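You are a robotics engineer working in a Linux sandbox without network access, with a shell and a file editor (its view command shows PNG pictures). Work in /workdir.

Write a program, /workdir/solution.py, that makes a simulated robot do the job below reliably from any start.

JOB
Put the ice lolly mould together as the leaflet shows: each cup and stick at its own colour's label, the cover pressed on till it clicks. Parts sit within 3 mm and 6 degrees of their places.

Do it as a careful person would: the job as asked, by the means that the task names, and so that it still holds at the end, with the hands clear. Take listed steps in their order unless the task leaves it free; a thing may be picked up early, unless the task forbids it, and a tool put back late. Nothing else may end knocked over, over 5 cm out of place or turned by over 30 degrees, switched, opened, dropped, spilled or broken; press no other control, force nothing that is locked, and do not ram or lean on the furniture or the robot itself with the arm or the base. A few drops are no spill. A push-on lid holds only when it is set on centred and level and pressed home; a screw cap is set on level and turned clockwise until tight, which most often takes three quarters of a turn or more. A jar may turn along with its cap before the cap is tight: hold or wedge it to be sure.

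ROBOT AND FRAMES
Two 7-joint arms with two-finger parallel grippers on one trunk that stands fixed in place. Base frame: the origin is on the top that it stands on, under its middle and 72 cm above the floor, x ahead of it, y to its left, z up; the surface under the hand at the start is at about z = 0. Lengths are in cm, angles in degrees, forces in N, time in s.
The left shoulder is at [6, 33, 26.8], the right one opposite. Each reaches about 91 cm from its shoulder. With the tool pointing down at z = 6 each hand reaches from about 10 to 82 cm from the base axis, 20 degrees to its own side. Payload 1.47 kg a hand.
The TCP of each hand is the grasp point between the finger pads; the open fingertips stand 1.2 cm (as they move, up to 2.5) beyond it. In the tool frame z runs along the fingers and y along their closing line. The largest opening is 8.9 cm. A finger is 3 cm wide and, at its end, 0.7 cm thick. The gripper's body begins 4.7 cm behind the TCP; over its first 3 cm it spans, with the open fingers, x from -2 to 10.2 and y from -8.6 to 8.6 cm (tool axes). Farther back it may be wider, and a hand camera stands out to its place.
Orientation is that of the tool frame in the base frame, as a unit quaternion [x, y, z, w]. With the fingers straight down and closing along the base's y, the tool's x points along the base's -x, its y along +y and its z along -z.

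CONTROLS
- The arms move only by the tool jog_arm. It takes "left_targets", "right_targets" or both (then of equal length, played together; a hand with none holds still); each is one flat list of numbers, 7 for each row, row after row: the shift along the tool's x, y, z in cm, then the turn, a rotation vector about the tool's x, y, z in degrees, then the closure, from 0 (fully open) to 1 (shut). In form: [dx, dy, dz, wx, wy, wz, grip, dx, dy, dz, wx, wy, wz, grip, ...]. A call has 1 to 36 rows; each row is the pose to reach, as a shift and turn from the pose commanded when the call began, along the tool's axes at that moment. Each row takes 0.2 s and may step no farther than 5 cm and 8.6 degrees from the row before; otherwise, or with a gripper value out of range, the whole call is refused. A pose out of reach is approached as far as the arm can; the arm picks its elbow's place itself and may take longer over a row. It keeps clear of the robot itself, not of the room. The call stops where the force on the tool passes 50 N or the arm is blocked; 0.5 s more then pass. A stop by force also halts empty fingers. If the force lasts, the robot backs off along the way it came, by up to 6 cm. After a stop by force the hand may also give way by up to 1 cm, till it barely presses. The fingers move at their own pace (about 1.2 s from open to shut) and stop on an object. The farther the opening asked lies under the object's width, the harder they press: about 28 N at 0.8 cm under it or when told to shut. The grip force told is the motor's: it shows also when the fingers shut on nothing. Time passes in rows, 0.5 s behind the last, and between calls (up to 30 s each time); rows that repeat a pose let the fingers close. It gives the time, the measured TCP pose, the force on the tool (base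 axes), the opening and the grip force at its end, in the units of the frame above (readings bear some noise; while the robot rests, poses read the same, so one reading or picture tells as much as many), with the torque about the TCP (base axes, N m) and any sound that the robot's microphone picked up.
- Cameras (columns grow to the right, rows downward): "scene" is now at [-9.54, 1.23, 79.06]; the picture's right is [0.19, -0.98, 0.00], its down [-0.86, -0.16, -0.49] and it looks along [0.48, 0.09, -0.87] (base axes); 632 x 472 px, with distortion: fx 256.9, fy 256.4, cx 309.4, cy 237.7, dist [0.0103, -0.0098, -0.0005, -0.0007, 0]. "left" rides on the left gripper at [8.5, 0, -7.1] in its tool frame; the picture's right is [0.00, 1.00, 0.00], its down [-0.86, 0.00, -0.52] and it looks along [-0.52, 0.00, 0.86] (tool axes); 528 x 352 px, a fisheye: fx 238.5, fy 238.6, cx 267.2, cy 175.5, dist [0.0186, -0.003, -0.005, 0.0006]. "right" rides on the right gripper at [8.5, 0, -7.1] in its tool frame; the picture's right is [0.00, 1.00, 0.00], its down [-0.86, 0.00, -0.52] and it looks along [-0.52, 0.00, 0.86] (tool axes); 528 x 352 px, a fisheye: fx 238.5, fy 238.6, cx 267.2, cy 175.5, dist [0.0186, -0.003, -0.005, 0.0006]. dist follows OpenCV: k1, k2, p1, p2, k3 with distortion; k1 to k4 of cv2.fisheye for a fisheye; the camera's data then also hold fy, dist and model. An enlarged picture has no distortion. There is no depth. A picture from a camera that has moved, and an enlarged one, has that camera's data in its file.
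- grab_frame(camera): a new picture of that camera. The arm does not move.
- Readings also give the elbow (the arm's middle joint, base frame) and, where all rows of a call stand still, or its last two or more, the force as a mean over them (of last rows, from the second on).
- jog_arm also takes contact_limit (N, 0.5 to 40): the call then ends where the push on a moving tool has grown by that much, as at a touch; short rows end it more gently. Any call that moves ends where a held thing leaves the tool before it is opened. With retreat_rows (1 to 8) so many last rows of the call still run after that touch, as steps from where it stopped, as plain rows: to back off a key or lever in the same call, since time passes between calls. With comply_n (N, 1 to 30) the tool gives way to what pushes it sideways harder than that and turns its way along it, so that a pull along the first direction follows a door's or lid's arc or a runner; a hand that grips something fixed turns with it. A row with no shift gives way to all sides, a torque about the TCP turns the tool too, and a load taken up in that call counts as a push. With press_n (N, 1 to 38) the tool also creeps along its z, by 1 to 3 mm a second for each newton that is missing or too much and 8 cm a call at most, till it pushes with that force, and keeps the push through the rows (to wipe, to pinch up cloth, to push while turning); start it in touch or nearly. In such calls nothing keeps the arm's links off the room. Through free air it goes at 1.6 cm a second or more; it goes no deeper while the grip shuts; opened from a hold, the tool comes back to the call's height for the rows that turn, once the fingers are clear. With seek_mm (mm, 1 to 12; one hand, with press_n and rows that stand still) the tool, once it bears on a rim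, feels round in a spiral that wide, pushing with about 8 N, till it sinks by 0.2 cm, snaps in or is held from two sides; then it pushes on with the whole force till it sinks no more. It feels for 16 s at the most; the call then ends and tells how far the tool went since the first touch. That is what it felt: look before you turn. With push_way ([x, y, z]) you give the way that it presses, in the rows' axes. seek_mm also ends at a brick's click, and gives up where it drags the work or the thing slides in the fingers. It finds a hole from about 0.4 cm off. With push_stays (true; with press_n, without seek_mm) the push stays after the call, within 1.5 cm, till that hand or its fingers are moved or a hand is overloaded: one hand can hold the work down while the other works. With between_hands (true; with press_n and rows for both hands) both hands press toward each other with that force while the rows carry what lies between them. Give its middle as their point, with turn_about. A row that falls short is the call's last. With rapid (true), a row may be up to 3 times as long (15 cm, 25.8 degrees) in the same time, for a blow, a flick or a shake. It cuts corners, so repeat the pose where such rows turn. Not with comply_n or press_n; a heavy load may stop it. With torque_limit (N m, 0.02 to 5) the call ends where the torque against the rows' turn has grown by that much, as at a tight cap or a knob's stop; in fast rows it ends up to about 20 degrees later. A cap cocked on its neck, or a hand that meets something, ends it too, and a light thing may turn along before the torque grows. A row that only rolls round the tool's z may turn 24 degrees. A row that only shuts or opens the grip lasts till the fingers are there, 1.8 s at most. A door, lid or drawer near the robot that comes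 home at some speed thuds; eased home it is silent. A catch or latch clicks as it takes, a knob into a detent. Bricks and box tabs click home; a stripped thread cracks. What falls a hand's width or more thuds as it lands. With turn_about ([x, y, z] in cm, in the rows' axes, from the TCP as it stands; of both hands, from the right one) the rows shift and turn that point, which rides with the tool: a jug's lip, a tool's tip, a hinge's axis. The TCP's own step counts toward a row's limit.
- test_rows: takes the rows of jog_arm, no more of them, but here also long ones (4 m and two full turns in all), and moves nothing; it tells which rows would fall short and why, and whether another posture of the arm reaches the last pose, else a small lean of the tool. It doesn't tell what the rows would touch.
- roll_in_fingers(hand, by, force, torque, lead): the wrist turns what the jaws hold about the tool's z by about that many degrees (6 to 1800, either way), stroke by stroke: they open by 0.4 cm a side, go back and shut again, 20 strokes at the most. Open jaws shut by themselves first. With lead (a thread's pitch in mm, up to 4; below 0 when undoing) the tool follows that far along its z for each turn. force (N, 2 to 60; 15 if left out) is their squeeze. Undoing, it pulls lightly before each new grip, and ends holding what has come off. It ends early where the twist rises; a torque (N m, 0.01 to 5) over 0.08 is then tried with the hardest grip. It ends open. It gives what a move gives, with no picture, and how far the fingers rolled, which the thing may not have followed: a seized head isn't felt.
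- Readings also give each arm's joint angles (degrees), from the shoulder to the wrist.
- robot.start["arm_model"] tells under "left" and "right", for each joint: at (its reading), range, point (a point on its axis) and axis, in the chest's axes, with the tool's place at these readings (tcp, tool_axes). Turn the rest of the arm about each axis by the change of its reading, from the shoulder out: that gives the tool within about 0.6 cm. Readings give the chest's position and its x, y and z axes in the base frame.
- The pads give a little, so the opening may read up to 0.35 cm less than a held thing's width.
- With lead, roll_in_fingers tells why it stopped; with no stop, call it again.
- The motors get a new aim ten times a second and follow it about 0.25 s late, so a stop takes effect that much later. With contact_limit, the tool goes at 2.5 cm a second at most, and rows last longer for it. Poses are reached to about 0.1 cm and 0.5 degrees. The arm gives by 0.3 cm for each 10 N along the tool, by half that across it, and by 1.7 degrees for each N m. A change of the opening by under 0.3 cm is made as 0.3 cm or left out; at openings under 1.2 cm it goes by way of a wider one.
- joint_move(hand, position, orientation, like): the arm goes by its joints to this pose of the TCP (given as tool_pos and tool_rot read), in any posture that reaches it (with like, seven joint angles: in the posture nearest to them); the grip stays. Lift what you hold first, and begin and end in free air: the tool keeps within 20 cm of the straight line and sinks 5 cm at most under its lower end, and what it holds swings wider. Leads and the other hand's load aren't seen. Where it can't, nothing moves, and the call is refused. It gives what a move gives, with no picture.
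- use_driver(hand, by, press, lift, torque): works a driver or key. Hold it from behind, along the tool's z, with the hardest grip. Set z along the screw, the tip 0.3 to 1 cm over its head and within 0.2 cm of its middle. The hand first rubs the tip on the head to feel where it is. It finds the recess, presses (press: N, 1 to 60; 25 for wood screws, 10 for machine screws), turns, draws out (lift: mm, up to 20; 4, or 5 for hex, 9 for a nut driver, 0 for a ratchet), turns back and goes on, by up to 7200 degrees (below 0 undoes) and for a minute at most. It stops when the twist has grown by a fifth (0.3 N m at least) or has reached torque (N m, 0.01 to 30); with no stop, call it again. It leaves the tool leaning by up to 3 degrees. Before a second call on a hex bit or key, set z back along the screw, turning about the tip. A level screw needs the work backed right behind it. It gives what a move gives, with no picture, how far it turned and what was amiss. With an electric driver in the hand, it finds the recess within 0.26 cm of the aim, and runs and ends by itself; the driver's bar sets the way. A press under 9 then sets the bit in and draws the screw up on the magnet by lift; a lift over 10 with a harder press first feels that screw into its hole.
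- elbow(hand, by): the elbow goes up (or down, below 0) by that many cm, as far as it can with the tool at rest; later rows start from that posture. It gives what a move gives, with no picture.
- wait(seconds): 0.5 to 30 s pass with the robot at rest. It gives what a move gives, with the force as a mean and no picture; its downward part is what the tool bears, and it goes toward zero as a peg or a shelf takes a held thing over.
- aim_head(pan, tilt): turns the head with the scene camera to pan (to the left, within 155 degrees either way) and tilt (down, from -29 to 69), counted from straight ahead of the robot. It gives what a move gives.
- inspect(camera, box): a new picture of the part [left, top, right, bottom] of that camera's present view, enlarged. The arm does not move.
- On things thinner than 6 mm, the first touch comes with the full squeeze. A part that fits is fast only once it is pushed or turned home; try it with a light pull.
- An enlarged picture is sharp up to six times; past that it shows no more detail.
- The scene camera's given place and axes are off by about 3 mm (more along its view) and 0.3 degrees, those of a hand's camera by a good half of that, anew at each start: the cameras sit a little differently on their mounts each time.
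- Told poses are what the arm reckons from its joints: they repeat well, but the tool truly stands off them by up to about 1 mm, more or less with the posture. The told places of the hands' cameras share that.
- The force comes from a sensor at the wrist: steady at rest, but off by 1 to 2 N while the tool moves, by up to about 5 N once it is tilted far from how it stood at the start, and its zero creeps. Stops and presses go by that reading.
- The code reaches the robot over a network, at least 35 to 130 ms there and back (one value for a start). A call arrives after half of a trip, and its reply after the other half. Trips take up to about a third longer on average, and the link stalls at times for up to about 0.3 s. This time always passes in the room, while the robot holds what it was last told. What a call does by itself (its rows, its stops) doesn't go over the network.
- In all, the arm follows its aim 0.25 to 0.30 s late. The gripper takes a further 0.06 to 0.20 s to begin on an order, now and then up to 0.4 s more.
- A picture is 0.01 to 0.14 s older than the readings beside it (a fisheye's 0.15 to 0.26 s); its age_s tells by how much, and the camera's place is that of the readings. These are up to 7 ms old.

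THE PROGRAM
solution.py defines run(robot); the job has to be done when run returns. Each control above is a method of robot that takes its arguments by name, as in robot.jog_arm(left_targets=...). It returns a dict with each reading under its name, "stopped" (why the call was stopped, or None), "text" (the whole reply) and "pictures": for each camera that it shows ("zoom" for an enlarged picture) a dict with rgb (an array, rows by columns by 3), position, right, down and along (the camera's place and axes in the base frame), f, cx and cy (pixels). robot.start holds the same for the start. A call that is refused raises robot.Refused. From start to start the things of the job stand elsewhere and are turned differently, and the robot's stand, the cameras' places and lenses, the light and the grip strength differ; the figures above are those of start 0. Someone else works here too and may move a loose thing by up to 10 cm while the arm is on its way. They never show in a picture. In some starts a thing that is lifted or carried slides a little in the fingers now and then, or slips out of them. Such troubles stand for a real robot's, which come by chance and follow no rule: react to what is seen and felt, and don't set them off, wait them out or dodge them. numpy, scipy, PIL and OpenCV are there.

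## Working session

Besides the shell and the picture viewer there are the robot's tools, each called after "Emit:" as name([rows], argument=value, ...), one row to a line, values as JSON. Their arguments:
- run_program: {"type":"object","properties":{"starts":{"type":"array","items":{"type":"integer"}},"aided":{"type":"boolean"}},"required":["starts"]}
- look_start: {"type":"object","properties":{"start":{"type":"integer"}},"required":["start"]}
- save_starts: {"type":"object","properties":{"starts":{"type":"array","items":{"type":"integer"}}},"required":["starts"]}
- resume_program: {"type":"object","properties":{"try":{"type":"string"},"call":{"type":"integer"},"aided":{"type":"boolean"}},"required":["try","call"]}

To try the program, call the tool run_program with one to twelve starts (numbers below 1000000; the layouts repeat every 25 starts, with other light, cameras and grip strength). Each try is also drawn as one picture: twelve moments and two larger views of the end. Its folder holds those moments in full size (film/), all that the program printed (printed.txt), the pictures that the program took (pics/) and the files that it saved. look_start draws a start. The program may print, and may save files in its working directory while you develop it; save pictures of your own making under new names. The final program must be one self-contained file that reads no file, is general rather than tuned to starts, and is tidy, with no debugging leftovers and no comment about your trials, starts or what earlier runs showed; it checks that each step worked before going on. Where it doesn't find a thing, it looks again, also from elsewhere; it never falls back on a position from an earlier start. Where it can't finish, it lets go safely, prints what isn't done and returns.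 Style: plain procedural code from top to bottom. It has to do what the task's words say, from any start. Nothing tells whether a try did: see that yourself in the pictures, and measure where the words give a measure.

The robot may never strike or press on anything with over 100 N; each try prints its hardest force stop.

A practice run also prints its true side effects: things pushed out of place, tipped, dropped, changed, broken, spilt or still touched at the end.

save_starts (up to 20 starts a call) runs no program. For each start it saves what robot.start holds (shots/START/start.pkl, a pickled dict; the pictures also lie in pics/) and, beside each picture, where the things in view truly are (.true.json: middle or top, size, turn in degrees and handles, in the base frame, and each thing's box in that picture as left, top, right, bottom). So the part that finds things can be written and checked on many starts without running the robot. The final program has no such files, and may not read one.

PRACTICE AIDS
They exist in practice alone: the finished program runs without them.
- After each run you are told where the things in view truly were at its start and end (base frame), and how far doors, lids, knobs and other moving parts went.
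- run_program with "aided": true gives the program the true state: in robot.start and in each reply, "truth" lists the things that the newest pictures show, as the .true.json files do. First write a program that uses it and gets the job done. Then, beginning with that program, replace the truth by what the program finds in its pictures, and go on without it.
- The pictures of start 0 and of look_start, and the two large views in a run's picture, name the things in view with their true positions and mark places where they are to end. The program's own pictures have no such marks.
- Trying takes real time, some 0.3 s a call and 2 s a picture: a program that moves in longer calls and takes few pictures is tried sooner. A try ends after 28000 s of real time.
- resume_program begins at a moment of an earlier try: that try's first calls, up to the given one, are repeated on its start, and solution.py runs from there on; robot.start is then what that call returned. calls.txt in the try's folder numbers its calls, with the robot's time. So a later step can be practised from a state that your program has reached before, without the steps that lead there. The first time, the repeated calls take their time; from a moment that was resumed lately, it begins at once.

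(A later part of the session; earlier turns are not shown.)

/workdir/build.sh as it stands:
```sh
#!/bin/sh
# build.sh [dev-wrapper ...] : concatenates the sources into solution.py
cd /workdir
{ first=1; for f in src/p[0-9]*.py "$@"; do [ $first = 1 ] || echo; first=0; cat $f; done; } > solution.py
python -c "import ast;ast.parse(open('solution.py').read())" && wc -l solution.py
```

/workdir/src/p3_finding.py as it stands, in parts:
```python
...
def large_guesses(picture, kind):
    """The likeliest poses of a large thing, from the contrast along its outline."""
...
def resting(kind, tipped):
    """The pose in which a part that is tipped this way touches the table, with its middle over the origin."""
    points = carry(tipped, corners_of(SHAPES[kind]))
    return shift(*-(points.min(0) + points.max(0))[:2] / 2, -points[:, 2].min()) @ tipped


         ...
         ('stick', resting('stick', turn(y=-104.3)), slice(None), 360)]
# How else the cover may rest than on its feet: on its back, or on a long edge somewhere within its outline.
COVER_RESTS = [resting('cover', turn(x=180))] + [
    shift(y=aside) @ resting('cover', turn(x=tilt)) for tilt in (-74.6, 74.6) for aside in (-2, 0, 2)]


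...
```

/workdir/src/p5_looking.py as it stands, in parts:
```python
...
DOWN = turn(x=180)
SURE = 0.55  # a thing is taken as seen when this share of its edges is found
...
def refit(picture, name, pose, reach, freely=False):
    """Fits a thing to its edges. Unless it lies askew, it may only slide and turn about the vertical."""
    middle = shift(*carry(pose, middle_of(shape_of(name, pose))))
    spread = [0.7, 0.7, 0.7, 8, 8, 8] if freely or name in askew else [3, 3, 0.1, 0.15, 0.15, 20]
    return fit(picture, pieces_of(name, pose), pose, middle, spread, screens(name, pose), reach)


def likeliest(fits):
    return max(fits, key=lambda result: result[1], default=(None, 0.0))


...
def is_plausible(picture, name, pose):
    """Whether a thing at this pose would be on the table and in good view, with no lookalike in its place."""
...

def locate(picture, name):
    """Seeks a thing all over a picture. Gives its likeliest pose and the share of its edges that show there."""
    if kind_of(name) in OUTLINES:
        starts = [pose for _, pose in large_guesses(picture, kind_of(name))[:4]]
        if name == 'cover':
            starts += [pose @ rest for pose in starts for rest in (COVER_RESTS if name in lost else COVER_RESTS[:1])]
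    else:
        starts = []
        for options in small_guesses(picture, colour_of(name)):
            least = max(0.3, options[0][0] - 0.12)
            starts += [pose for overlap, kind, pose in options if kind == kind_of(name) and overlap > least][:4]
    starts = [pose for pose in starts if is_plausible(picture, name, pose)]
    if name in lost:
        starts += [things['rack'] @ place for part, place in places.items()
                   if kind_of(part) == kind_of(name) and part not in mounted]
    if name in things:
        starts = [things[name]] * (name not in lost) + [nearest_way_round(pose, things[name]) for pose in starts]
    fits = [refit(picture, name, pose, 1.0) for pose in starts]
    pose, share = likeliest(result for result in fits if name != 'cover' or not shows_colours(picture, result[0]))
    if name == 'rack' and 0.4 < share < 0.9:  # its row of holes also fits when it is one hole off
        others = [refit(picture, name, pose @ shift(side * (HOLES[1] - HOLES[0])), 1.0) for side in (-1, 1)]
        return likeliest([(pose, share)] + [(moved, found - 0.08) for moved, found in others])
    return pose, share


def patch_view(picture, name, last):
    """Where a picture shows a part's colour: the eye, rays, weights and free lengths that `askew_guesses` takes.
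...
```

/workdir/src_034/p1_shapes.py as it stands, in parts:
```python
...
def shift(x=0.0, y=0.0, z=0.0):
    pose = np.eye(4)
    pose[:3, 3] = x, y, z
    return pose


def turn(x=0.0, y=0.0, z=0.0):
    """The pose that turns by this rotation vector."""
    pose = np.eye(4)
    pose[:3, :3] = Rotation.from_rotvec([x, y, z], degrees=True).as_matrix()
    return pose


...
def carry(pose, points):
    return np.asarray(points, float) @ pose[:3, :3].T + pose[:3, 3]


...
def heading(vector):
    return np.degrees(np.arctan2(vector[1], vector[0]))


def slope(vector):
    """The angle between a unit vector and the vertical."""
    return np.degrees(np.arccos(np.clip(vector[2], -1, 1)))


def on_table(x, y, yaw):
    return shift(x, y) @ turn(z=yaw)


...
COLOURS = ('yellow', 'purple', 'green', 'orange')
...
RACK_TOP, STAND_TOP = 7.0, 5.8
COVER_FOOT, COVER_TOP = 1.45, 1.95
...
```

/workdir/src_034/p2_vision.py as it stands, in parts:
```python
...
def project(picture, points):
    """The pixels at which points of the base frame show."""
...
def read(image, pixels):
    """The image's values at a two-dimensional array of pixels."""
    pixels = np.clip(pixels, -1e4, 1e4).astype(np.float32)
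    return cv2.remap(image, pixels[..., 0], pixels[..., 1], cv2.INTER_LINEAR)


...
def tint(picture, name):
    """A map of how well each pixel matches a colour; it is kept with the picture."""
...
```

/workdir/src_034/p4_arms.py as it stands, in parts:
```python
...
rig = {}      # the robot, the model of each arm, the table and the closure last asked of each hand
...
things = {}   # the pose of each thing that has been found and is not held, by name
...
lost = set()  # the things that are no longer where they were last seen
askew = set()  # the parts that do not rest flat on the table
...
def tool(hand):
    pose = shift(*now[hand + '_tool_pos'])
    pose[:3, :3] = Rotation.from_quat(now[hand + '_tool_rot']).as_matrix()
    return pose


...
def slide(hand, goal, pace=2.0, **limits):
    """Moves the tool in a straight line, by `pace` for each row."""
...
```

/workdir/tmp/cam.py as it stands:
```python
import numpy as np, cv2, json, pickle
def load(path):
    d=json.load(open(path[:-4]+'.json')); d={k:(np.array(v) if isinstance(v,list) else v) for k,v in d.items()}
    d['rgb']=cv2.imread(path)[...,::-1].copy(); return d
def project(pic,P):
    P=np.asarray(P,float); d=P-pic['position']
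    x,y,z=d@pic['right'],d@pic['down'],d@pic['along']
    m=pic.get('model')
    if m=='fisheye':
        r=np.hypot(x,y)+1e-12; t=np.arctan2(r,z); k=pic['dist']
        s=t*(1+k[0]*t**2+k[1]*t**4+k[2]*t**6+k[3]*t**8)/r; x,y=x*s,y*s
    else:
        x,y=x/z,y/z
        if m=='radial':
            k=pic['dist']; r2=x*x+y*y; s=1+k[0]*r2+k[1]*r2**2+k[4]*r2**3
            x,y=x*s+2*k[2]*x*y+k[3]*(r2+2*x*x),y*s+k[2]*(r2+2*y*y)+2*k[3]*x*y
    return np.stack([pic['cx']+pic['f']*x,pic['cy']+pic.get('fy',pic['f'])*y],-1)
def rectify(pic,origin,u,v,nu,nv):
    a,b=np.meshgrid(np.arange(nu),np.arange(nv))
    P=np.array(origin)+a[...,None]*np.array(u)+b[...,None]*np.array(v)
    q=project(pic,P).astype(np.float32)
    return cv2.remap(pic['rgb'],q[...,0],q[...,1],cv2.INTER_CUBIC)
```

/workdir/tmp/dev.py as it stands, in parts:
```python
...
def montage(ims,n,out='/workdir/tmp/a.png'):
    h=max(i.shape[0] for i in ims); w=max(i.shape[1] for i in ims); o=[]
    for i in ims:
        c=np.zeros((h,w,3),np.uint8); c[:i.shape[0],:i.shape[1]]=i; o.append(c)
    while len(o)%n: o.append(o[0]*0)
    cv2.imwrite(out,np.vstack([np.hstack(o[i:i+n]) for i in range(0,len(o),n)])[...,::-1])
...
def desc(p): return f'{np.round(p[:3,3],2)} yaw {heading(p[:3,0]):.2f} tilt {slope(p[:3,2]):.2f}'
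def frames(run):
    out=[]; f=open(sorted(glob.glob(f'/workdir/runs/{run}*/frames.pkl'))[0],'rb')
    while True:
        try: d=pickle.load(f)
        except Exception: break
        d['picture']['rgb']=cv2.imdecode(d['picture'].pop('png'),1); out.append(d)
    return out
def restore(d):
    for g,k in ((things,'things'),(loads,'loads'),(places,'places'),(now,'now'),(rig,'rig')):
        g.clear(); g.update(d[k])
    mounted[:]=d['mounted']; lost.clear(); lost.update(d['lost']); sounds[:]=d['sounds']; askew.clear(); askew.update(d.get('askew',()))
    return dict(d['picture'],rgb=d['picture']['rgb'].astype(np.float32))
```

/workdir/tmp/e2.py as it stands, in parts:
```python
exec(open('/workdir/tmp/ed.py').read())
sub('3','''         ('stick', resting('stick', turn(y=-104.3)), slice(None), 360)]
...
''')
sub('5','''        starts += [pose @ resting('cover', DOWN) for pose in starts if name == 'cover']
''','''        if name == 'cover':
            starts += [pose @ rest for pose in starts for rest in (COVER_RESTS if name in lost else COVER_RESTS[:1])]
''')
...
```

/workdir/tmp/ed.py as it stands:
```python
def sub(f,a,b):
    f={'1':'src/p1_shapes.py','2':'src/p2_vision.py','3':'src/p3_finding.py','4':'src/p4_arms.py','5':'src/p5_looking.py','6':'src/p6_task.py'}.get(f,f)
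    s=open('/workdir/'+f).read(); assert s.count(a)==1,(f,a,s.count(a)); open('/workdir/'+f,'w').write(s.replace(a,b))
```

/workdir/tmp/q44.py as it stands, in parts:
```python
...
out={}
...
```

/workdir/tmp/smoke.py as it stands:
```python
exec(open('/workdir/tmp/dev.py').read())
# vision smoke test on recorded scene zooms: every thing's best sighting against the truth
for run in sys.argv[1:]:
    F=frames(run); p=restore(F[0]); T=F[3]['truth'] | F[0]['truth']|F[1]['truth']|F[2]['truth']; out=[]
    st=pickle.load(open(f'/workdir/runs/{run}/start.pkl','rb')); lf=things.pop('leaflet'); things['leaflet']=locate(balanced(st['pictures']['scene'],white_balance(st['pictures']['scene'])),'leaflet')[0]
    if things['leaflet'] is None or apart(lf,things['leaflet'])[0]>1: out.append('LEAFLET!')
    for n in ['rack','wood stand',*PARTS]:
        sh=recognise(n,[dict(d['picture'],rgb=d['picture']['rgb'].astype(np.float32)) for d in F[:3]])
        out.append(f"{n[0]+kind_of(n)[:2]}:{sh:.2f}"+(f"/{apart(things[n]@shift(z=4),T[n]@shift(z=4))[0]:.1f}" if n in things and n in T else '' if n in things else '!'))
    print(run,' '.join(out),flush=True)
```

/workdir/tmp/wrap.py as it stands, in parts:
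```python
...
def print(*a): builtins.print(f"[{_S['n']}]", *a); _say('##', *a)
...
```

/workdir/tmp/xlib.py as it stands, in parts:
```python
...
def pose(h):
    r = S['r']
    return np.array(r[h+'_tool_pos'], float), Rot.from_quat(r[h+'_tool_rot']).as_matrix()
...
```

```bash
cd /workdir; cat > tmp/q51.py <<'E'
exec(open('/workdir/tmp/dev.py').read())
np.set_printoptions(precision=2,suppress=True,linewidth=200)
for run in sys.argv[1:]:
    n=0
    for k,d in enumerate(frames(run)):
        if 'cover' in d['lost'] and 'cover' in d['truth'] and not d['loads'] and 'cover' not in d['mounted'] and slope(d['truth']['cover'][:3,2])>50 and n<9:
            n+=1
            pic=restore(d); askew.clear()
            t=d['truth']['cover']; c=(t@shift(z=.975))[:3,3]
            G=large_guesses(pic,'cover')
            p,s=locate(pic,'cover')
            best=likeliest(refit(pic,'cover',on_table(c[0],c[1],yaw)@resting('cover',turn(x=74.6)),1.0) for yaw in heading(t[:3,0])+np.array([0,90,180,270]))
            print(k+1,d['camera'],'got',desc(p) if p is not None else None,round(s,2),'| from truth',desc(best[0]),round(best[1],2),'view',is_plausible(pic,'cover',best[0]),'| guess dist',[round(float(np.linalg.norm(g[:2,3]-c[:2])),1) for _,g in G])
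E
export OMP_NUM_THREADS=1; time python tmp/q51.py 042_start1026 025_start223 027_start210 027_start217 | sed 's/yaw //g; s/tilt //g'
```

```text
34 scene got [51.54  2.64  2.31] -90.49 74.59 0.58 | from truth [17.63 10.09  2.31] 110.76 74.60 0.77 view False | guess dist [35.6, 46.2, 35.0, 15.9, 16.6]
35 scene got [35.39  9.75  2.31] 88.00 74.60 0.57 | from truth [17.66 10.09  2.31] 110.52 74.60 0.78 view True | guess dist [15.9, 35.6, 36.5, 46.2, 35.0]
36 scene got [35.4   9.89  2.31] 87.98 74.60 0.54 | from truth [17.66 10.09  2.31] 110.55 74.60 0.75 view True | guess dist [15.9, 36.5, 34.9, 35.6, 16.6]
44 scene got [51.55  2.62  2.31] 89.50 74.59 0.61 | from truth [17.63 10.1   2.31] 110.77 74.60 0.76 view False | guess dist [35.6, 46.2, 35.0, 15.9, 16.6]
45 scene got [35.39  9.75  2.31] 88.03 74.60 0.57 | from truth [17.67 10.09  2.31] 110.53 74.60 0.75 view True | guess dist [15.9, 35.6, 36.5, 46.2, 35.0]
46 scene got [35.42  9.94  2.31] 87.95 74.60 0.54 | from truth [17.67 10.09  2.31] 110.55 74.60 0.77 view True | guess dist [15.9, 36.5, 34.9, 35.6, 16.6]
56 left got None 0.0 | from truth [18.53  9.82  2.3 ] 110.36 74.59 0.75 view False | guess dist [74.0, 77.6, 81.2, 69.1, 54.4]
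57 scene got [51.55  2.61  2.31] 89.40 74.59 0.59 | from truth [17.64 10.09  2.31] 110.68 74.60 0.77 view False | guess dist [35.6, 46.2, 35.0, 15.9, 16.6]
58 scene got [35.39  9.72  2.32] 88.03 74.60 0.59 | from truth [17.66 10.09  2.31] 110.55 74.60 0.76 view True | guess dist [15.9, 35.6, 36.5, 46.2, 35.0]
7 scene got [53.57  7.5   2.32] -87.67 74.59 0.55 | from truth [30.1  18.41  2.31] -109.84 74.61 0.88 view False | guess dist [29.0, 27.8, 41.5, 10.6, 27.1]
8 scene got [30.09 18.38  2.31] 70.21 74.61 0.93 | from truth [30.09 18.39  2.31] -109.81 74.61 0.91 view True | guess dist [29.0, 1.0, 8.0, 27.8, 41.5]
9 scene got [30.09 18.4   2.31] 70.18 74.61 0.92 | from truth [30.09 18.4   2.31] -109.81 74.61 0.9 view True | guess dist [1.0, 8.0, 10.6, 27.0, 16.3]
10 right got [40.2  17.69  6.98] 88.25 0.03 0.47 | from truth [30.26 18.3   2.31] -109.86 74.60 0.83 view False | guess dist [68.4, 74.8, 72.0, 64.8, 60.2]
11 right got [34.61 17.8   2.31] 88.32 74.59 0.71 | from truth [30.   18.09  2.3 ] -109.68 74.61 0.92 view True | guess dist [8.0, 12.3, 17.8, 26.7, 12.4]
13 right got [41.8  17.18  6.96] -100.31 0.06 0.27 | from truth [30.19 18.36  2.3 ] -109.74 74.56 0.98 view False | guess dist [15.4, 9.7, 31.9, 51.8, 54.5]
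19 scene got [49.59  8.78  2.32] 1.04 74.59 0.63 | from truth [32.56 22.03  2.31] 96.06 74.61 0.79 view False | guess dist [23.2, 24.5, 22.2, 18.7, 36.2]
20 scene got [35.42 19.45  2.32] -81.39 74.60 0.53 | from truth [32.61 21.47  2.32] 96.11 74.61 0.79 view True | guess dist [23.2, 5.3, 36.2, 27.9, 14.7]
21 scene got [52.3  17.13  2.31] -84.68 74.61 0.53 | from truth [32.6  21.71  2.32] 95.92 74.61 0.73 view True | guess dist [5.3, 22.5, 14.7, 27.9, 3.5]
25 right got [42.65 20.12  7.02] -99.55 0.01 0.41 | from truth [32.56 23.07  2.3 ] 96.20 74.60 0.92 view False | guess dist [7.5, 5.4, 42.5, 3.8, 32.6]
19 scene got [54.8   0.19  2.31] -88.65 74.59 0.45 | from truth [30.1  10.8   2.31] -90.01 74.61 0.93 view False | guess dist [31.9, 44.8, 30.2, 29.0, 33.4]
20 scene got [30.09 10.8   2.3 ] -89.98 74.61 0.9 | from truth [30.09 10.8   2.3 ] -89.98 74.61 0.9 view True | guess dist [0.1, 31.9, 3.1, 6.4, 2.9]
21 scene got [30.1  10.79  2.3 ] -90.04 74.61 0.89 | from truth [30.1  10.79  2.3 ] -90.03 74.61 0.89 view True | guess dist [0.1, 3.1, 6.4, 2.9, 27.3]
24 right got [31.22  4.47  2.35] 91.84 74.60 0.62 | from truth [27.93 10.65  2.28] 89.75 74.66 0.64 view False | guess dist [7.3, 36.5, 56.6, 25.8, 39.3]
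25 scene got [54.76 -4.01  2.31] 90.42 74.59 0.47 | from truth [30.09 10.8   2.31] -90.04 74.61 0.93 view False | guess dist [31.9, 44.8, 30.2, 29.0, 33.4]
26 scene got [30.09 10.8   2.3 ] 90.02 74.61 0.9 | from truth [30.09 10.8   2.3 ] -89.97 74.61 0.9 view True | guess dist [0.1, 31.9, 3.1, 2.9, 44.8]
27 scene got [30.1 10.8  2.3] 89.95 74.61 0.89 | from truth [30.1  10.79  2.3 ] -90.03 74.61 0.9 view True | guess dist [0.1, 3.1, 6.4, 27.3, 2.9]
32 left got [28.94 12.75  2.31] -89.88 74.63 0.9 | from truth [29.71 11.26  2.29] -90.07 74.64 0.81 view False | guess dist [2.2, 2.3, 6.0, 7.2, 9.1]
33 scene got [54.52 -4.08  2.31] -86.96 74.59 0.52 | from truth [30.1  10.8   2.31] -90.05 74.61 0.93 view False | guess dist [31.9, 44.8, 30.2, 29.0, 33.4]
real	0m41.982s
user	0m41.613s
sys	0m0.226s
```

```bash
cd /workdir; cat > tmp/q52.py <<'E'
exec(open('/workdir/tmp/dev.py').read())
F=frames('042_start1026'); ims=[]
restore(F[33]); last=things['cover'][:3,3]*[1,1,0]; print(last)
for k in (34,35,36,37,38,39,40,41):
    d=F[k-1]; pic=restore(d); im=np.ascontiguousarray(pic['rgb'].astype(np.uint8))
    im[tint(pic,'pale')>0.4]=(0.5*im[tint(pic,'pale')>0.4]+[0,0,120]).astype(np.uint8)
    v=patch_view(pic,'cover',last)
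    if v:
        for p,w in zip(project(pic,v[0]+10*v[1]),v[2]): cv2.circle(im,tuple(p.round().astype(int)),1,(0,255,0) if w>0 else (255,0,0),-1)
    cv2.putText(im,str(k),(5,20),0,.6,(0,255,255),2); ims.append(cv2.resize(im,None,fx=.75,fy=.75,interpolation=cv2.INTER_AREA) if k<37 else cv2.resize(im,None,fx=.9,fy=.9,interpolation=cv2.INTER_AREA))
montage(ims,4)
E
export OMP_NUM_THREADS=1; python tmp/q52.py
```

```text
[19.56197642  9.37308937  0.        ]
```

View /workdir/tmp/a.png

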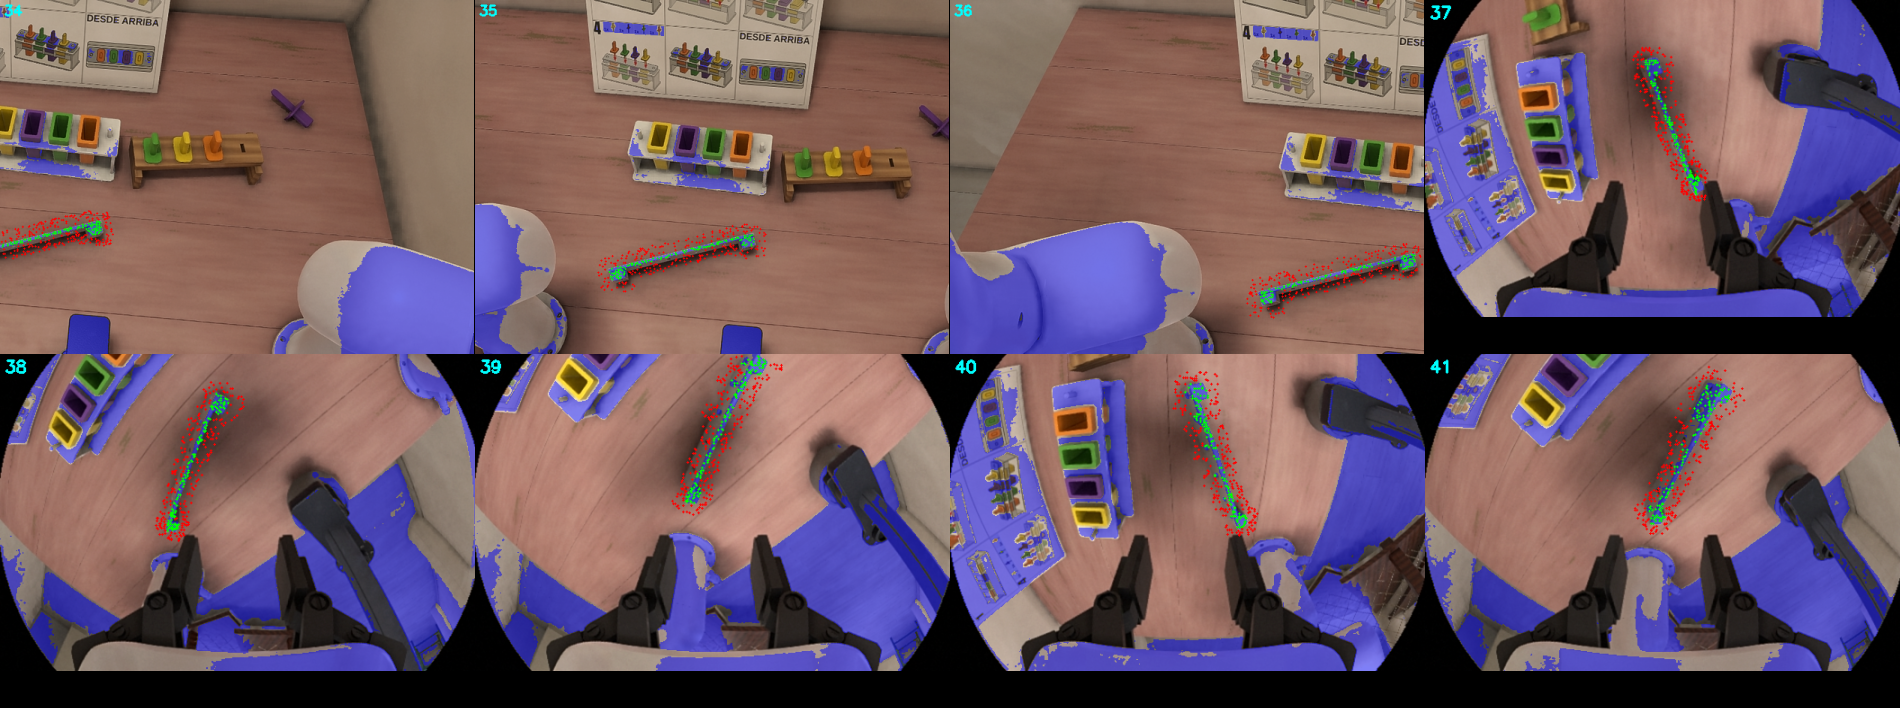

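```bash
cd /workdir; cat > tmp/e3.py <<'E'
exec(open('/workdir/tmp/ed.py').read())
sub('3','''# How else the cover may rest than on its feet: on its back, or on a long edge somewhere within its outline.
COVER_RESTS = [resting('cover', turn(x=180))] + [
    shift(y=aside) @ resting('cover', turn(x=tilt)) for tilt in (-74.6, 74.6) for aside in (-2, 0, 2)]
''','')
sub('5','''        if name == 'cover':
            starts += [pose @ rest for pose in starts for rest in (COVER_RESTS if name in lost else COVER_RESTS[:1])]
''','''        starts += [pose @ resting('cover', DOWN) for pose in starts if name == 'cover']
        starts += edge_guesses(picture) if name == 'cover' and name in lost else []
''')
sub('5','''def locate(picture, name):
''','''def edge_guesses(picture):
    """The poses in which the cover would stand on a long edge, along the pale patch near where it last was."""
    view = patch_view(picture, 'cover', things['cover'][:3, 3])
    if not view:
        return []
    eye, rays = view[0], view[1][view[2] > 0]
    spots = eye - rays * (eye[2] - 3) / rays[:, 2:]
    middle, along = (spots.min(0) + spots.max(0)) / 2, np.linalg.svd(spots - spots.mean(0))[2][0]
    return [on_table(*middle[:2], heading(along) + flip) @ shift(y=aside) @ resting('cover', turn(x=74.6))
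            for flip in (0, 180) for aside in (-0.7, 0.7)]


def locate(picture, name):
''')
E
python tmp/e3.py; export OMP_NUM_THREADS=1; sed -i 's/ and n<9//' tmp/q51.py; sed -i "s/,'| guess dist'.*$/)/" tmp/q51.py; sed -i 's/^            G=large.*$//' tmp/q51.py; time python tmp/q51.py 042_start1026 025_start223 027_start210 027_start217 025_start202 | sed 's/yaw //g; s/tilt //g' | awk '{print}' | cut -c1-125 | head -64
```

```text
34 scene got None 0.0 | from truth [17.63 10.09  2.31] 110.76 74.60 0.77 view False
35 scene got [17.66 10.09  2.31] -69.48 74.60 0.77 | from truth [17.66 10.09  2.31] 110.52 74.60 0.78 view True
36 scene got [17.65 10.08  2.31] -69.46 74.60 0.74 | from truth [17.66 10.09  2.31] 110.55 74.60 0.75 view True
44 scene got None 0.0 | from truth [17.63 10.1   2.31] 110.77 74.60 0.76 view False
45 scene got [17.67 10.1   2.31] 110.53 74.60 0.75 | from truth [17.67 10.09  2.31] 110.53 74.60 0.75 view True
46 scene got [17.67 10.09  2.31] 110.55 74.60 0.77 | from truth [17.67 10.09  2.31] 110.55 74.60 0.77 view True
56 left got [21.75  4.63  2.31] 84.08 74.60 0.13 | from truth [18.53  9.82  2.3 ] 110.36 74.59 0.75 view False
57 scene got None 0.0 | from truth [17.64 10.09  2.31] 110.68 74.60 0.77 view False
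58 scene got [17.66 10.09  2.31] 110.55 74.60 0.76 | from truth [17.66 10.09  2.31] 110.55 74.60 0.76 view True
59 scene got [17.66 10.09  2.31] 110.53 74.60 0.78 | from truth [17.66 10.09  2.31] 110.53 74.60 0.78 view True
68 scene got None 0.0 | from truth [17.63 10.1   2.31] 110.73 74.60 0.77 view False
69 scene got [17.66 10.09  2.31] 110.48 74.60 0.76 | from truth [17.66 10.09  2.31] 110.50 74.60 0.75 view True
70 scene got [17.66 10.09  2.31] 110.54 74.60 0.77 | from truth [17.66 10.09  2.31] 110.54 74.60 0.77 view True
77 scene got None 0.0 | from truth [17.64 10.09  2.31] 110.73 74.60 0.78 view False
78 scene got [17.67 10.09  2.31] 110.54 74.60 0.74 | from truth [17.67 10.09  2.31] 110.54 74.60 0.74 view True
79 scene got [17.66 10.09  2.31] 110.54 74.60 0.79 | from truth [17.66 10.08  2.31] 110.54 74.60 0.79 view True
87 left got [18.07  9.63  2.29] -69.57 74.60 0.86 | from truth [18.07  9.63  2.3 ] 110.43 74.60 0.86 view True
7 scene got [39.42 19.03  6.98] 87.99 0.04 0.44 | from truth [30.1  18.41  2.31] -109.84 74.61 0.88 view False
8 scene got [30.08 18.38  2.31] 70.21 74.61 0.92 | from truth [30.09 18.39  2.31] -109.81 74.61 0.91 view True
9 scene got [30.09 18.4   2.31] 70.18 74.61 0.92 | from truth [30.09 18.4   2.31] -109.81 74.61 0.9 view True
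10 right got [30.26 18.3   2.31] 70.20 74.60 0.81 | from truth [30.26 18.3   2.31] -109.86 74.60 0.83 view False
11 right got [30.   18.09  2.3 ] 70.30 74.61 0.93 | from truth [30.   18.09  2.3 ] -109.68 74.61 0.92 view True
13 right got [41.8  17.18  6.96] -100.31 0.06 0.27 | from truth [30.19 18.36  2.3 ] -109.74 74.56 0.98 view False
19 scene got [42.11 21.28  6.99] 84.93 0.03 0.63 | from truth [32.56 22.03  2.31] 96.06 74.61 0.79 view False
20 scene got [42.04 20.76  7.  ] 88.14 0.03 0.48 | from truth [32.61 21.47  2.32] 96.11 74.61 0.79 view True
21 scene got [32.85 24.65  2.31] -84.04 74.59 0.46 | from truth [32.6  21.71  2.32] 95.92 74.61 0.73 view True
25 right got [42.65 20.12  7.02] -99.55 0.01 0.41 | from truth [32.56 23.07  2.3 ] 96.20 74.60 0.92 view False
19 scene got [34.98  8.37  6.92] -90.88 0.10 0.39 | from truth [30.1  10.8   2.31] -90.01 74.61 0.93 view False
20 scene got [30.09 10.8   2.3 ] 90.00 74.61 0.89 | from truth [30.09 10.8   2.3 ] -89.98 74.61 0.9 view True
21 scene got [30.1 10.8  2.3] 89.95 74.61 0.91 | from truth [30.1  10.79  2.3 ] -90.03 74.61 0.89 view True
24 right got [27.91  6.6   2.3 ] 90.31 74.66 0.6 | from truth [27.93 10.65  2.28] 89.75 74.66 0.64 view False
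25 scene got [34.99  7.29  6.9 ] 89.78 0.12 0.41 | from truth [30.09 10.8   2.31] -90.04 74.61 0.93 view False
26 scene got [30.09 10.8   2.3 ] 90.02 74.61 0.9 | from truth [30.09 10.8   2.3 ] -89.97 74.61 0.9 view True
27 scene got [30.1 10.8  2.3] 89.95 74.61 0.89 | from truth [30.1  10.79  2.3 ] -90.03 74.61 0.9 view True
32 left got [29.41 13.53  2.32] -92.66 74.60 0.56 | from truth [29.71 11.26  2.29] -90.07 74.64 0.81 view False
33 scene got [35.12  9.97  6.85] -92.78 0.13 0.41 | from truth [30.1  10.8   2.31] -90.05 74.61 0.93 view False
34 scene got [30.09 10.8   2.3 ] -89.98 74.61 0.91 | from truth [30.09 10.8   2.3 ] -89.98 74.61 0.91 view True
35 scene got [30.09 10.79  2.3 ] -90.03 74.61 0.89 | from truth [30.1  10.79  2.3 ] -90.03 74.61 0.89 view True
41 left got None 0.0 | from truth [27.8   7.48  2.29] 89.81 74.65 0.54 view False
7 scene got [45.43  9.99  7.  ] -93.66 0.02 0.47 | from truth [18.89  5.96  2.31] -70.84 74.60 0.43 view False
8 scene got [16.94  4.88  1.97] -62.59 179.99 0.94 | from truth [16.79  4.8   2.32] 119.35 74.59 0.46 view True
9 scene got [16.94  4.87  1.97] -62.55 179.99 0.9 | from truth [17.16  5.03  2.32] 117.53 74.58 0.47 view True
11 right got [21.   -2.9   1.95] -62.66 179.99 0.45 | from truth [16.3   4.4   2.31] 125.59 74.61 0.2 view False
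13 scene got [41.24 -4.54 -0.  ] -83.05 0.01 0.5 | from truth [41.13  4.79  2.32] -82.43 74.61 0.89 view False
14 scene got [41.14  4.8   2.32] -82.42 74.61 0.92 | from truth [41.14  4.8   2.32] -82.43 74.61 0.92 view True
15 scene got [41.14  4.81  2.32] -82.40 74.61 0.94 | from truth [41.14  4.81  2.32] -82.40 74.61 0.94 view True
18 scene got [41.22 -4.55 -0.  ] 96.79 0.00 0.48 | from truth [41.13  4.79  2.32] -82.45 74.61 0.91 view False
19 scene got [41.13  4.8   2.32] 97.58 74.61 0.93 | from truth [41.13  4.8   2.32] -82.43 74.61 0.91 view True
20 scene got [41.14  4.81  2.32] 97.59 74.61 0.92 | from truth [41.13  4.82  2.32] -82.40 74.61 0.92 view True
24 scene got [40.67  0.05 -0.  ] 98.00 0.01 0.56 | from truth [41.13  4.79  2.32] -82.44 74.61 0.9 view False
25 scene got [41.13  4.8   2.32] 97.58 74.61 0.92 | from truth [41.13  4.81  2.32] -82.45 74.61 0.91 view True
26 scene got [41.14  4.82  2.32] 97.60 74.61 0.93 | from truth [41.14  4.82  2.32] -82.41 74.61 0.92 view True
29 scene got [41.26 -4.54 -0.  ] -82.94 0.01 0.49 | from truth [41.13  4.79  2.32] -82.42 74.61 0.91 view False
30 scene got [41.13  4.8   2.32] -82.44 74.61 0.92 | from truth [41.13  4.8   2.32] -82.44 74.61 0.92 view True
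31 scene got [41.13  4.8   2.32] -82.39 74.61 0.92 | from truth [41.13  4.8   2.32] -82.39 74.61 0.92 view True
34 scene got [40.66  0.05  0.  ] -82.17 0.01 0.56 | from truth [41.13  4.79  2.32] -82.42 74.61 0.91 view False
35 scene got [41.13  4.8   2.32] -82.43 74.61 0.91 | from truth [41.13  4.8   2.32] -82.44 74.61 0.91 view True
36 scene got [41.13  4.81  2.32] -82.40 74.61 0.94 | from truth [41.13  4.81  2.32] -82.38 74.61 0.94 view True
39 scene got [41.22 -4.54 -0.  ] -83.28 0.01 0.48 | from truth [41.14  4.79  2.32] -82.42 74.61 0.91 view False
40 scene got [41.13  4.8   2.32] -82.41 74.61 0.93 | from truth [41.14  4.8   2.32] -82.43 74.61 0.92 view True
41 scene got [41.14  4.8   2.32] -82.40 74.61 0.93 | from truth [41.14  4.8   2.32] -82.41 74.61 0.93 view True
45 scene got [40.66  0.04  0.  ] 97.97 0.01 0.57 | from truth [41.13  4.79  2.32] -82.42 74.61 0.91 view False
46 scene got [41.13  4.8   2.32] 97.56 74.61 0.92 | from truth [41.13  4.8   2.32] -82.45 74.61 0.91 view True
47 scene got [41.14  4.81  2.32] 97.61 74.61 0.92 | from truth [41.13  4.81  2.32] -82.40 74.61 0.93 view True
real	1m18.977s
user	1m18.268s
sys	0m0.798s
```

```bash
cd /workdir; cat > tmp/q53.py <<'E'
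exec(open('/workdir/tmp/dev.py').read())
from collections import Counter
NEW=(edge_guesses,shows_colours); OLD=(lambda p:[],lambda *a:False)
_lg=large_guesses; cache={}
def large_guesses(p,k):
    if k not in cache: cache[k]=_lg(p,k)
    return cache[k]
C=Counter()
for run in sorted(glob.glob('/workdir/runs/02[4579]_*'))+sorted(glob.glob('/workdir/runs/042_*')):
    n=0
    if not os.path.exists(run+'/frames.pkl'): continue
    for k,d in enumerate(frames(run.split('/')[-1])):
        if 'cover' in d['truth'] and 'cover' in d['things'] and 'rack' in d['things'] and d['places'] and not d['loads'] and 'cover' not in d['mounted'] and len(d['mounted'])==4 and n<9:
            t=d['truth']['cover']; out=[]; cache.clear()
            if 60<slope(t[:3,2])<120: continue
            n+=1
            for edge_guesses,shows_colours in (OLD,NEW):
                pic=restore(d); askew.clear(); lost.add('cover'); rig.setdefault('setbacks',0)
                p,s=locate(pic,'cover')
                if s<SURE: r='.'
                else:
                    e=np.linalg.norm((p@shift(z=.975)-t@shift(z=.975))[:3,3]); ok=e<1.2
                    r=('+' if s>.7 else 'o') if ok else ('X' if s>.7 else 'x')
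                out.append(r)
            C[''.join(out)]+=1
            if out[0]!=out[1] and out[1] in 'xX' or out[0] in '+o' and out[1]=='.': print(run[-14:],k+1,d['camera'],out,desc(p) if p is not None else None,round(s,2),'true',desc(t),flush=True)
print(C)
E
export OMP_NUM_THREADS=1; time timeout 570 python tmp/q53.py | cut -c1-200
```

```text
Counter({'++': 36, 'xx': 16, '..': 5, 'x.': 3, 'XX': 1})
real	1m46.835s
user	1m45.186s
sys	0m1.256s
```

```bash
cd /workdir; sed -i "s/if out\[0\]!=out\[1\] and out\[1\] in 'xX' or out\[0\] in '+o' and out\[1\]=='.':/if out[1] in 'xX':/; s/'true',desc(t)/'true',t[:3,3].round(1),'rack',things['rack'][:2,3].round(1)/" tmp/q53.py; export OMP_NUM_THREADS=1; python tmp/q53.py | cut -c1-200; sed -n '/^def read(/,/^def tint/p;/^def in_frame/,/^def /p' src/p2_vision.py | head -30
```

```text
s/029_start303 44 left ['x', 'x'] [31.   10.73  0.04] yaw -91.60 tilt 0.01 0.64 true [30.9  6.1  0. ] rack [45.1 13.9]
s/029_start310 36 left ['x', 'x'] [ 2.299e+01  1.494e+01 -1.000e-02] yaw -34.24 tilt 0.01 0.66 true [19.3 17.5  0. ] rack [42.2 20.5]
s/029_start312 42 right ['x', 'x'] [16.3   9.75  0.03] yaw -63.44 tilt 0.01 0.66 true [18.5  5.5  0. ] rack [39.7  3.2]
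s/029_start314 30 left ['x', 'x'] [ 2.496e+01 -4.640e+00  1.000e-02] yaw -92.09 tilt 0.00 0.64 true [24.9 -9.4  0. ] rack [ 42.1 -16.4]
s/029_start318 43 left ['X', 'X'] [16.17 15.47  0.02] yaw -49.42 tilt 0.00 0.7 true [19.2 11.8  0. ] rack [41.  14.9]
s/029_start318 49 right ['x', 'x'] [13.56 19.85 -0.02] yaw -48.43 tilt 0.01 0.62 true [16.7 16.2  0. ] rack [41.3 15.6]
s/029_start320 30 right ['x', 'x'] [23.3  -2.87  0.05] yaw -85.40 tilt 0.01 0.6 true [23.8 -7.4  0. ] rack [39.3 -4. ]
s/029_start322 30 left ['x', 'x'] [14.12  0.19  0.03] yaw -159.83 tilt 0.00 0.63 true [18.6  1.9  0. ] rack [42.1 -6.5]
/042_start1036 33 left ['x', 'x'] [2.454e+01 1.454e+01 2.000e-02] yaw -97.57 tilt 0.01 0.6 true [23.8 10.   0. ] rack [42.4 14.7]
/042_start1040 36 right ['x', 'x'] [ 2.246e+01  1.958e+01 -1.000e-02] yaw -173.14 tilt 0.02 0.61 true [18.  19.1  0. ] rack [41.6 15. ]
/042_start1040 41 right ['x', 'x'] [22.54 19.63  0.04] yaw 7.44 tilt 0.01 0.61 true [18.  19.1  0. ] rack [41.6 15. ]
/042_start1041 33 left ['x', 'x'] [16.42  1.81  0.03] yaw -154.67 tilt 0.01 0.61 true [20.8  3.8  0. ] rack [42.9  9.1]
/042_start1043 42 left ['x', 'x'] [15.98 15.34  0.03] yaw -49.30 tilt 0.01 0.66 true [19.2 11.8  0. ] rack [41.  14.6]
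/042_start1043 47 right ['x', 'x'] [17.58 16.36  0.04] yaw -48.22 tilt 0.00 0.66 true [20.9 13.   0. ] rack [40.8 14.7]
/042_start1047 31 left ['x', 'x'] [14.11  0.14  0.04] yaw -159.64 tilt 0.01 0.6 true [18.6  1.9  0. ] rack [42.  -6.4]
s/042_start131 30 right ['x', 'x'] [1.134e+01 1.784e+01 1.000e-02] yaw -142.38 tilt 0.00 0.64 true [14.8 20.6  0. ] rack [28.5 -8.2]
s/042_start131 31 right ['x', 'x'] [11.37 17.81  0.04] yaw -142.37 tilt 0.00 0.68 true [14.8 20.6  0. ] rack [28.5 -8.2]
Counter({'++': 36, 'xx': 16, '..': 5, 'x.': 3, 'XX': 1})
def in_frame(picture, pixels, margin=2):
    rows, columns = picture['rgb'].shape[:2]
    inside = ((pixels >= margin) & (pixels <= [columns - 1 - margin, rows - 1 - margin])).all(-1)
    if picture.get('model') == 'fisheye':
        inside &= np.linalg.norm(pixels - [picture['cx'], picture['cy']], axis=-1) < 0.48 * columns - margin
    return inside


def read(image, pixels):
def read(image, pixels):
    """The image's values at a two-dimensional array of pixels."""
    pixels = np.clip(pixels, -1e4, 1e4).astype(np.float32)
    return cv2.remap(image, pixels[..., 0], pixels[..., 1], cv2.INTER_LINEAR)


def ramp(values, zero, one):
    return np.clip((values - zero) / (one - zero), 0, 1)


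def white_balance(picture):
    """The gains that undo a camera's colour cast: the brightest things in its view are a warm white."""
    rgb = cv2.blur(picture['rgb'].astype(np.float32), (5, 5)).reshape(-1, 3)
    rgb = rgb[(rgb.min(1) > 5) & (rgb.max(1) < 240)]
    gains = [1.06, 1.0, 0.93] / np.median(rgb[rgb[:, 1] >= np.percentile(rgb[:, 1], 88)], 0)
    return gains * 115 / np.median(rgb * gains)


def balanced(picture, gains):
    return dict(picture, rgb=cv2.transform(picture['rgb'], np.diag(gains)).astype(np.float32))
```

```bash
cd /workdir; for f in tmp/drop3.py tmp/drop4.py; do echo "== $f"; cat $f; done; diff <(cat src_034/p*.py) <(cat src/p*.py)
```

```text
== tmp/drop3.py

# ================= drop test: like the real slips, during the lift or the first stretch of travel =================
_dropped = []; _put_in = put_in
DROP = {'cup': 1.0, 'cover': 1.0, 'stick': 1.0}
def put_in(hand):
    name, held = loads[hand]
    rnd = _S.setdefault('rnd', np.random.default_rng(int(abs(things['rack'][0, 3]) * 1e4)))
    if _dropped.count(name) < 2 and rnd.uniform() < DROP[kind_of(name)]:
        _dropped.append(name)
        u = 0 if rnd.uniform() < 0.35 else rnd.uniform(0.1, 0.9)
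        here = tool(hand) @ held; step = (things['rack'] @ places[name] - here)[:3, 3] * [1, 1, 0]
        ok = u == 0 or start_way(hand, [[shift(*step * u) @ shift(*here[:3, 3]) @ turn(z=yaw) @ shift(*-here[:3, 3]) @ tool(hand)] for yaw in rnd.uniform(-50, 50, 4)], width(hand) + PLAY) is not None
        if ok:
            del loads[hand]; things[name] = shift(*(tool(hand) @ held)[:2, 3]); lost.add(name)
            v = tool(hand)[:3, :3].T @ (unit(step) * 1.5 if u else np.array([0, 0, 0.8]))
            c = rig[hand]['closure'] = float(np.clip(1 - (width(hand) + 1.5) / OPEN, 0, 1))
            call('jog_arm', **{hand + '_targets': np.ravel([[*v * k, 0, 0, 0, c] for k in (1, 2, 3)]).tolist()}); rig[hand]['aim'] = tool(hand)
            raise Setback(f'TEST DROP of the {name} at u={u:.1f}')
    _dropped.append(name)
    return _put_in(hand)
_mount3 = mount
def mount(name):
    if name == 'cover': _mount3(name)
== tmp/drop4.py

# ================= drop test: parts land right beside the rack =================
_dropped = []; _put_in = put_in
def put_in(hand):
    name, held = loads[hand]
    rnd = _S.setdefault('rnd', np.random.default_rng(int(abs(things['rack'][0, 3]) * 1e4)))
    if name not in _dropped:
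        _dropped.append(name)
        rack = things['rack']; near = np.sign(carry(inverse(rack), [0, 0, 0])[1])
        side = near if name == 'cover' else -near
        off = rnd.uniform(6.8, 8.5) if name == 'cover' else rnd.uniform(5.5, 6.5)
        ways = [[rack @ shift(rnd.uniform(-3, 3), side * off, z) @ turn(z=f) @ inverse(held) for z in (14.5, 7.5)] for f in (0, 180)]
        best = start_way(hand, ways, width(hand) + 0.6)
        if best is not None:
            slide(hand, ways[best][1], 0.5, contact_limit=3)
            del loads[hand]; things[name] = shift(*(tool(hand) @ held)[:2, 3]); lost.add(name)
            set_opening(hand, width(hand) + 0.8)
            raise Setback(f'TEST DROP of the {name}')
    return _put_in(hand)
_mount3 = mount
def mount(name):
    if name in ('cover', 'yellow cup', 'yellow stick'): _mount3(name)
422,423c422,425
<     points = points @ facing[:2, :2]
<     return facing @ shift(points[:, 0].max(), points[:, 1].min())
---
>     x, y = (points @ facing[:2, :2]).T
>     if 3 * (y < y.min() + 4).sum() < (y > y.max() - 4).sum():  # an arm hides the right edge, so the left one tells
>         return facing @ shift(x.max(), min(y.min(), y.max() - TABLE_SIZE[1]))
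>     return facing @ shift(x.max(), y.min())
1101a1104,1121
> def shows_colours(picture, pose):
>     """Whether the cups' colours show where the cover would be: the filled rack has much the same outline."""
>     spots = carry(pose, [(x, y, COVER_TOP) for x in np.linspace(-8.5, 8.5, 35) for y in (-2, -1, 0, 1, 2)])
>     return sum(read(tint(picture, colour), project(picture, spots)).mean() for colour in COLOURS) > 0.2
> 
> 
> def edge_guesses(picture):
>     """The poses in which the cover would stand on a long edge, along the pale patch near where it last was."""
>     view = patch_view(picture, 'cover', things['cover'][:3, 3])
>     if not view:
>         return []
>     eye, rays = view[0], view[1][view[2] > 0]
>     spots = eye - rays * (eye[2] - 3) / rays[:, 2:]
>     middle, along = (spots.min(0) + spots.max(0)) / 2, np.linalg.svd(spots - spots.mean(0))[2][0]
>     return [on_table(*middle[:2], heading(along) + flip) @ shift(y=aside) @ resting('cover', turn(x=74.6))
>             for flip in (0, 180) for aside in (-0.7, 0.7)]
> 
> 
1106a1127
>         starts += edge_guesses(picture) if name == 'cover' and name in lost else []
1118c1139,1140
<     pose, share = likeliest(refit(picture, name, pose, 1.0) for pose in starts)
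---
>     fits = [refit(picture, name, pose, 1.0) for pose in starts]
>     pose, share = likeliest(result for result in fits if name != 'cover' or not shows_colours(picture, result[0]))
```

```bash
cd /workdir; cat > tmp/e4.py <<'E'
exec(open('/workdir/tmp/ed.py').read())
sub('5','''def shows_colours(picture, pose):
    """Whether the cups' colours show where the cover would be: the filled rack has much the same outline."""
    spots = carry(pose, [(x, y, COVER_TOP) for x in np.linspace(-8.5, 8.5, 35) for y in (-2, -1, 0, 1, 2)])
    return sum(read(tint(picture, colour), project(picture, spots)).mean() for colour in COLOURS) > 0.2
''','''def shows_cups(picture, pose):
    """Whether the cups show where the cover would lie on them; the open rack has much the same outline."""
    spots = project(picture, carry(pose, [(x, y, COVER_TOP) for x in np.linspace(-8.5, 8.5, 35) for y in range(-2, 3)]))
    return pose[2, 3] > RACK_TOP - 1 and sum(read(tint(picture, colour), spots).mean() for colour in COLOURS) > 0.2
''')
sub('5','not shows_colours(','not shows_cups(')
E
python tmp/e4.py; sed -e "s/DROP = .*/DROP = {'cup': 0.0, 'cover': 1.0, 'stick': 0.0}/; s/_dropped.count(name) < 2/_dropped.count(name) < 3/; s/if name == 'cover': _mount3(name)/if kind_of(name) != 'stick': _mount3(name)/; s/rnd.uniform() < 0.35 else rnd.uniform(0.1, 0.9)/rnd.uniform() < 0.3 else rnd.uniform(0.05, 0.45)/" tmp/drop3.py > tmp/drop6.py; python - <<'E'
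s=open('/workdir/tmp/drop6.py').read()
s=s.replace("        if ok:\n","        if ok:\n            with contextlib.suppress(Blocked): slide(hand, shift(z=1) @ tool(hand) @ turn(x=rnd.choice([-1, 1]) * rnd.uniform(0, 15)))\n")
open('/workdir/tmp/drop6.py','w').write(s)
E
./build.sh tmp/wrap.py tmp/drop6.py; export OMP_NUM_THREADS=1; python tmp/smoke.py 029_start303 | tail -3
```

```text
1892 solution.py
029_start303 rra:0.90/0.6 wst:0.65 ycu:1.00/1.0 pcu:0.99/0.7 gcu:0.96/0.6 ocu:1.00/1.0 cco:0.83/0.4 yst:1.00/0.7 pst:1.00/0.5 gst:1.00/0.5 ost:0.98/0.6
```

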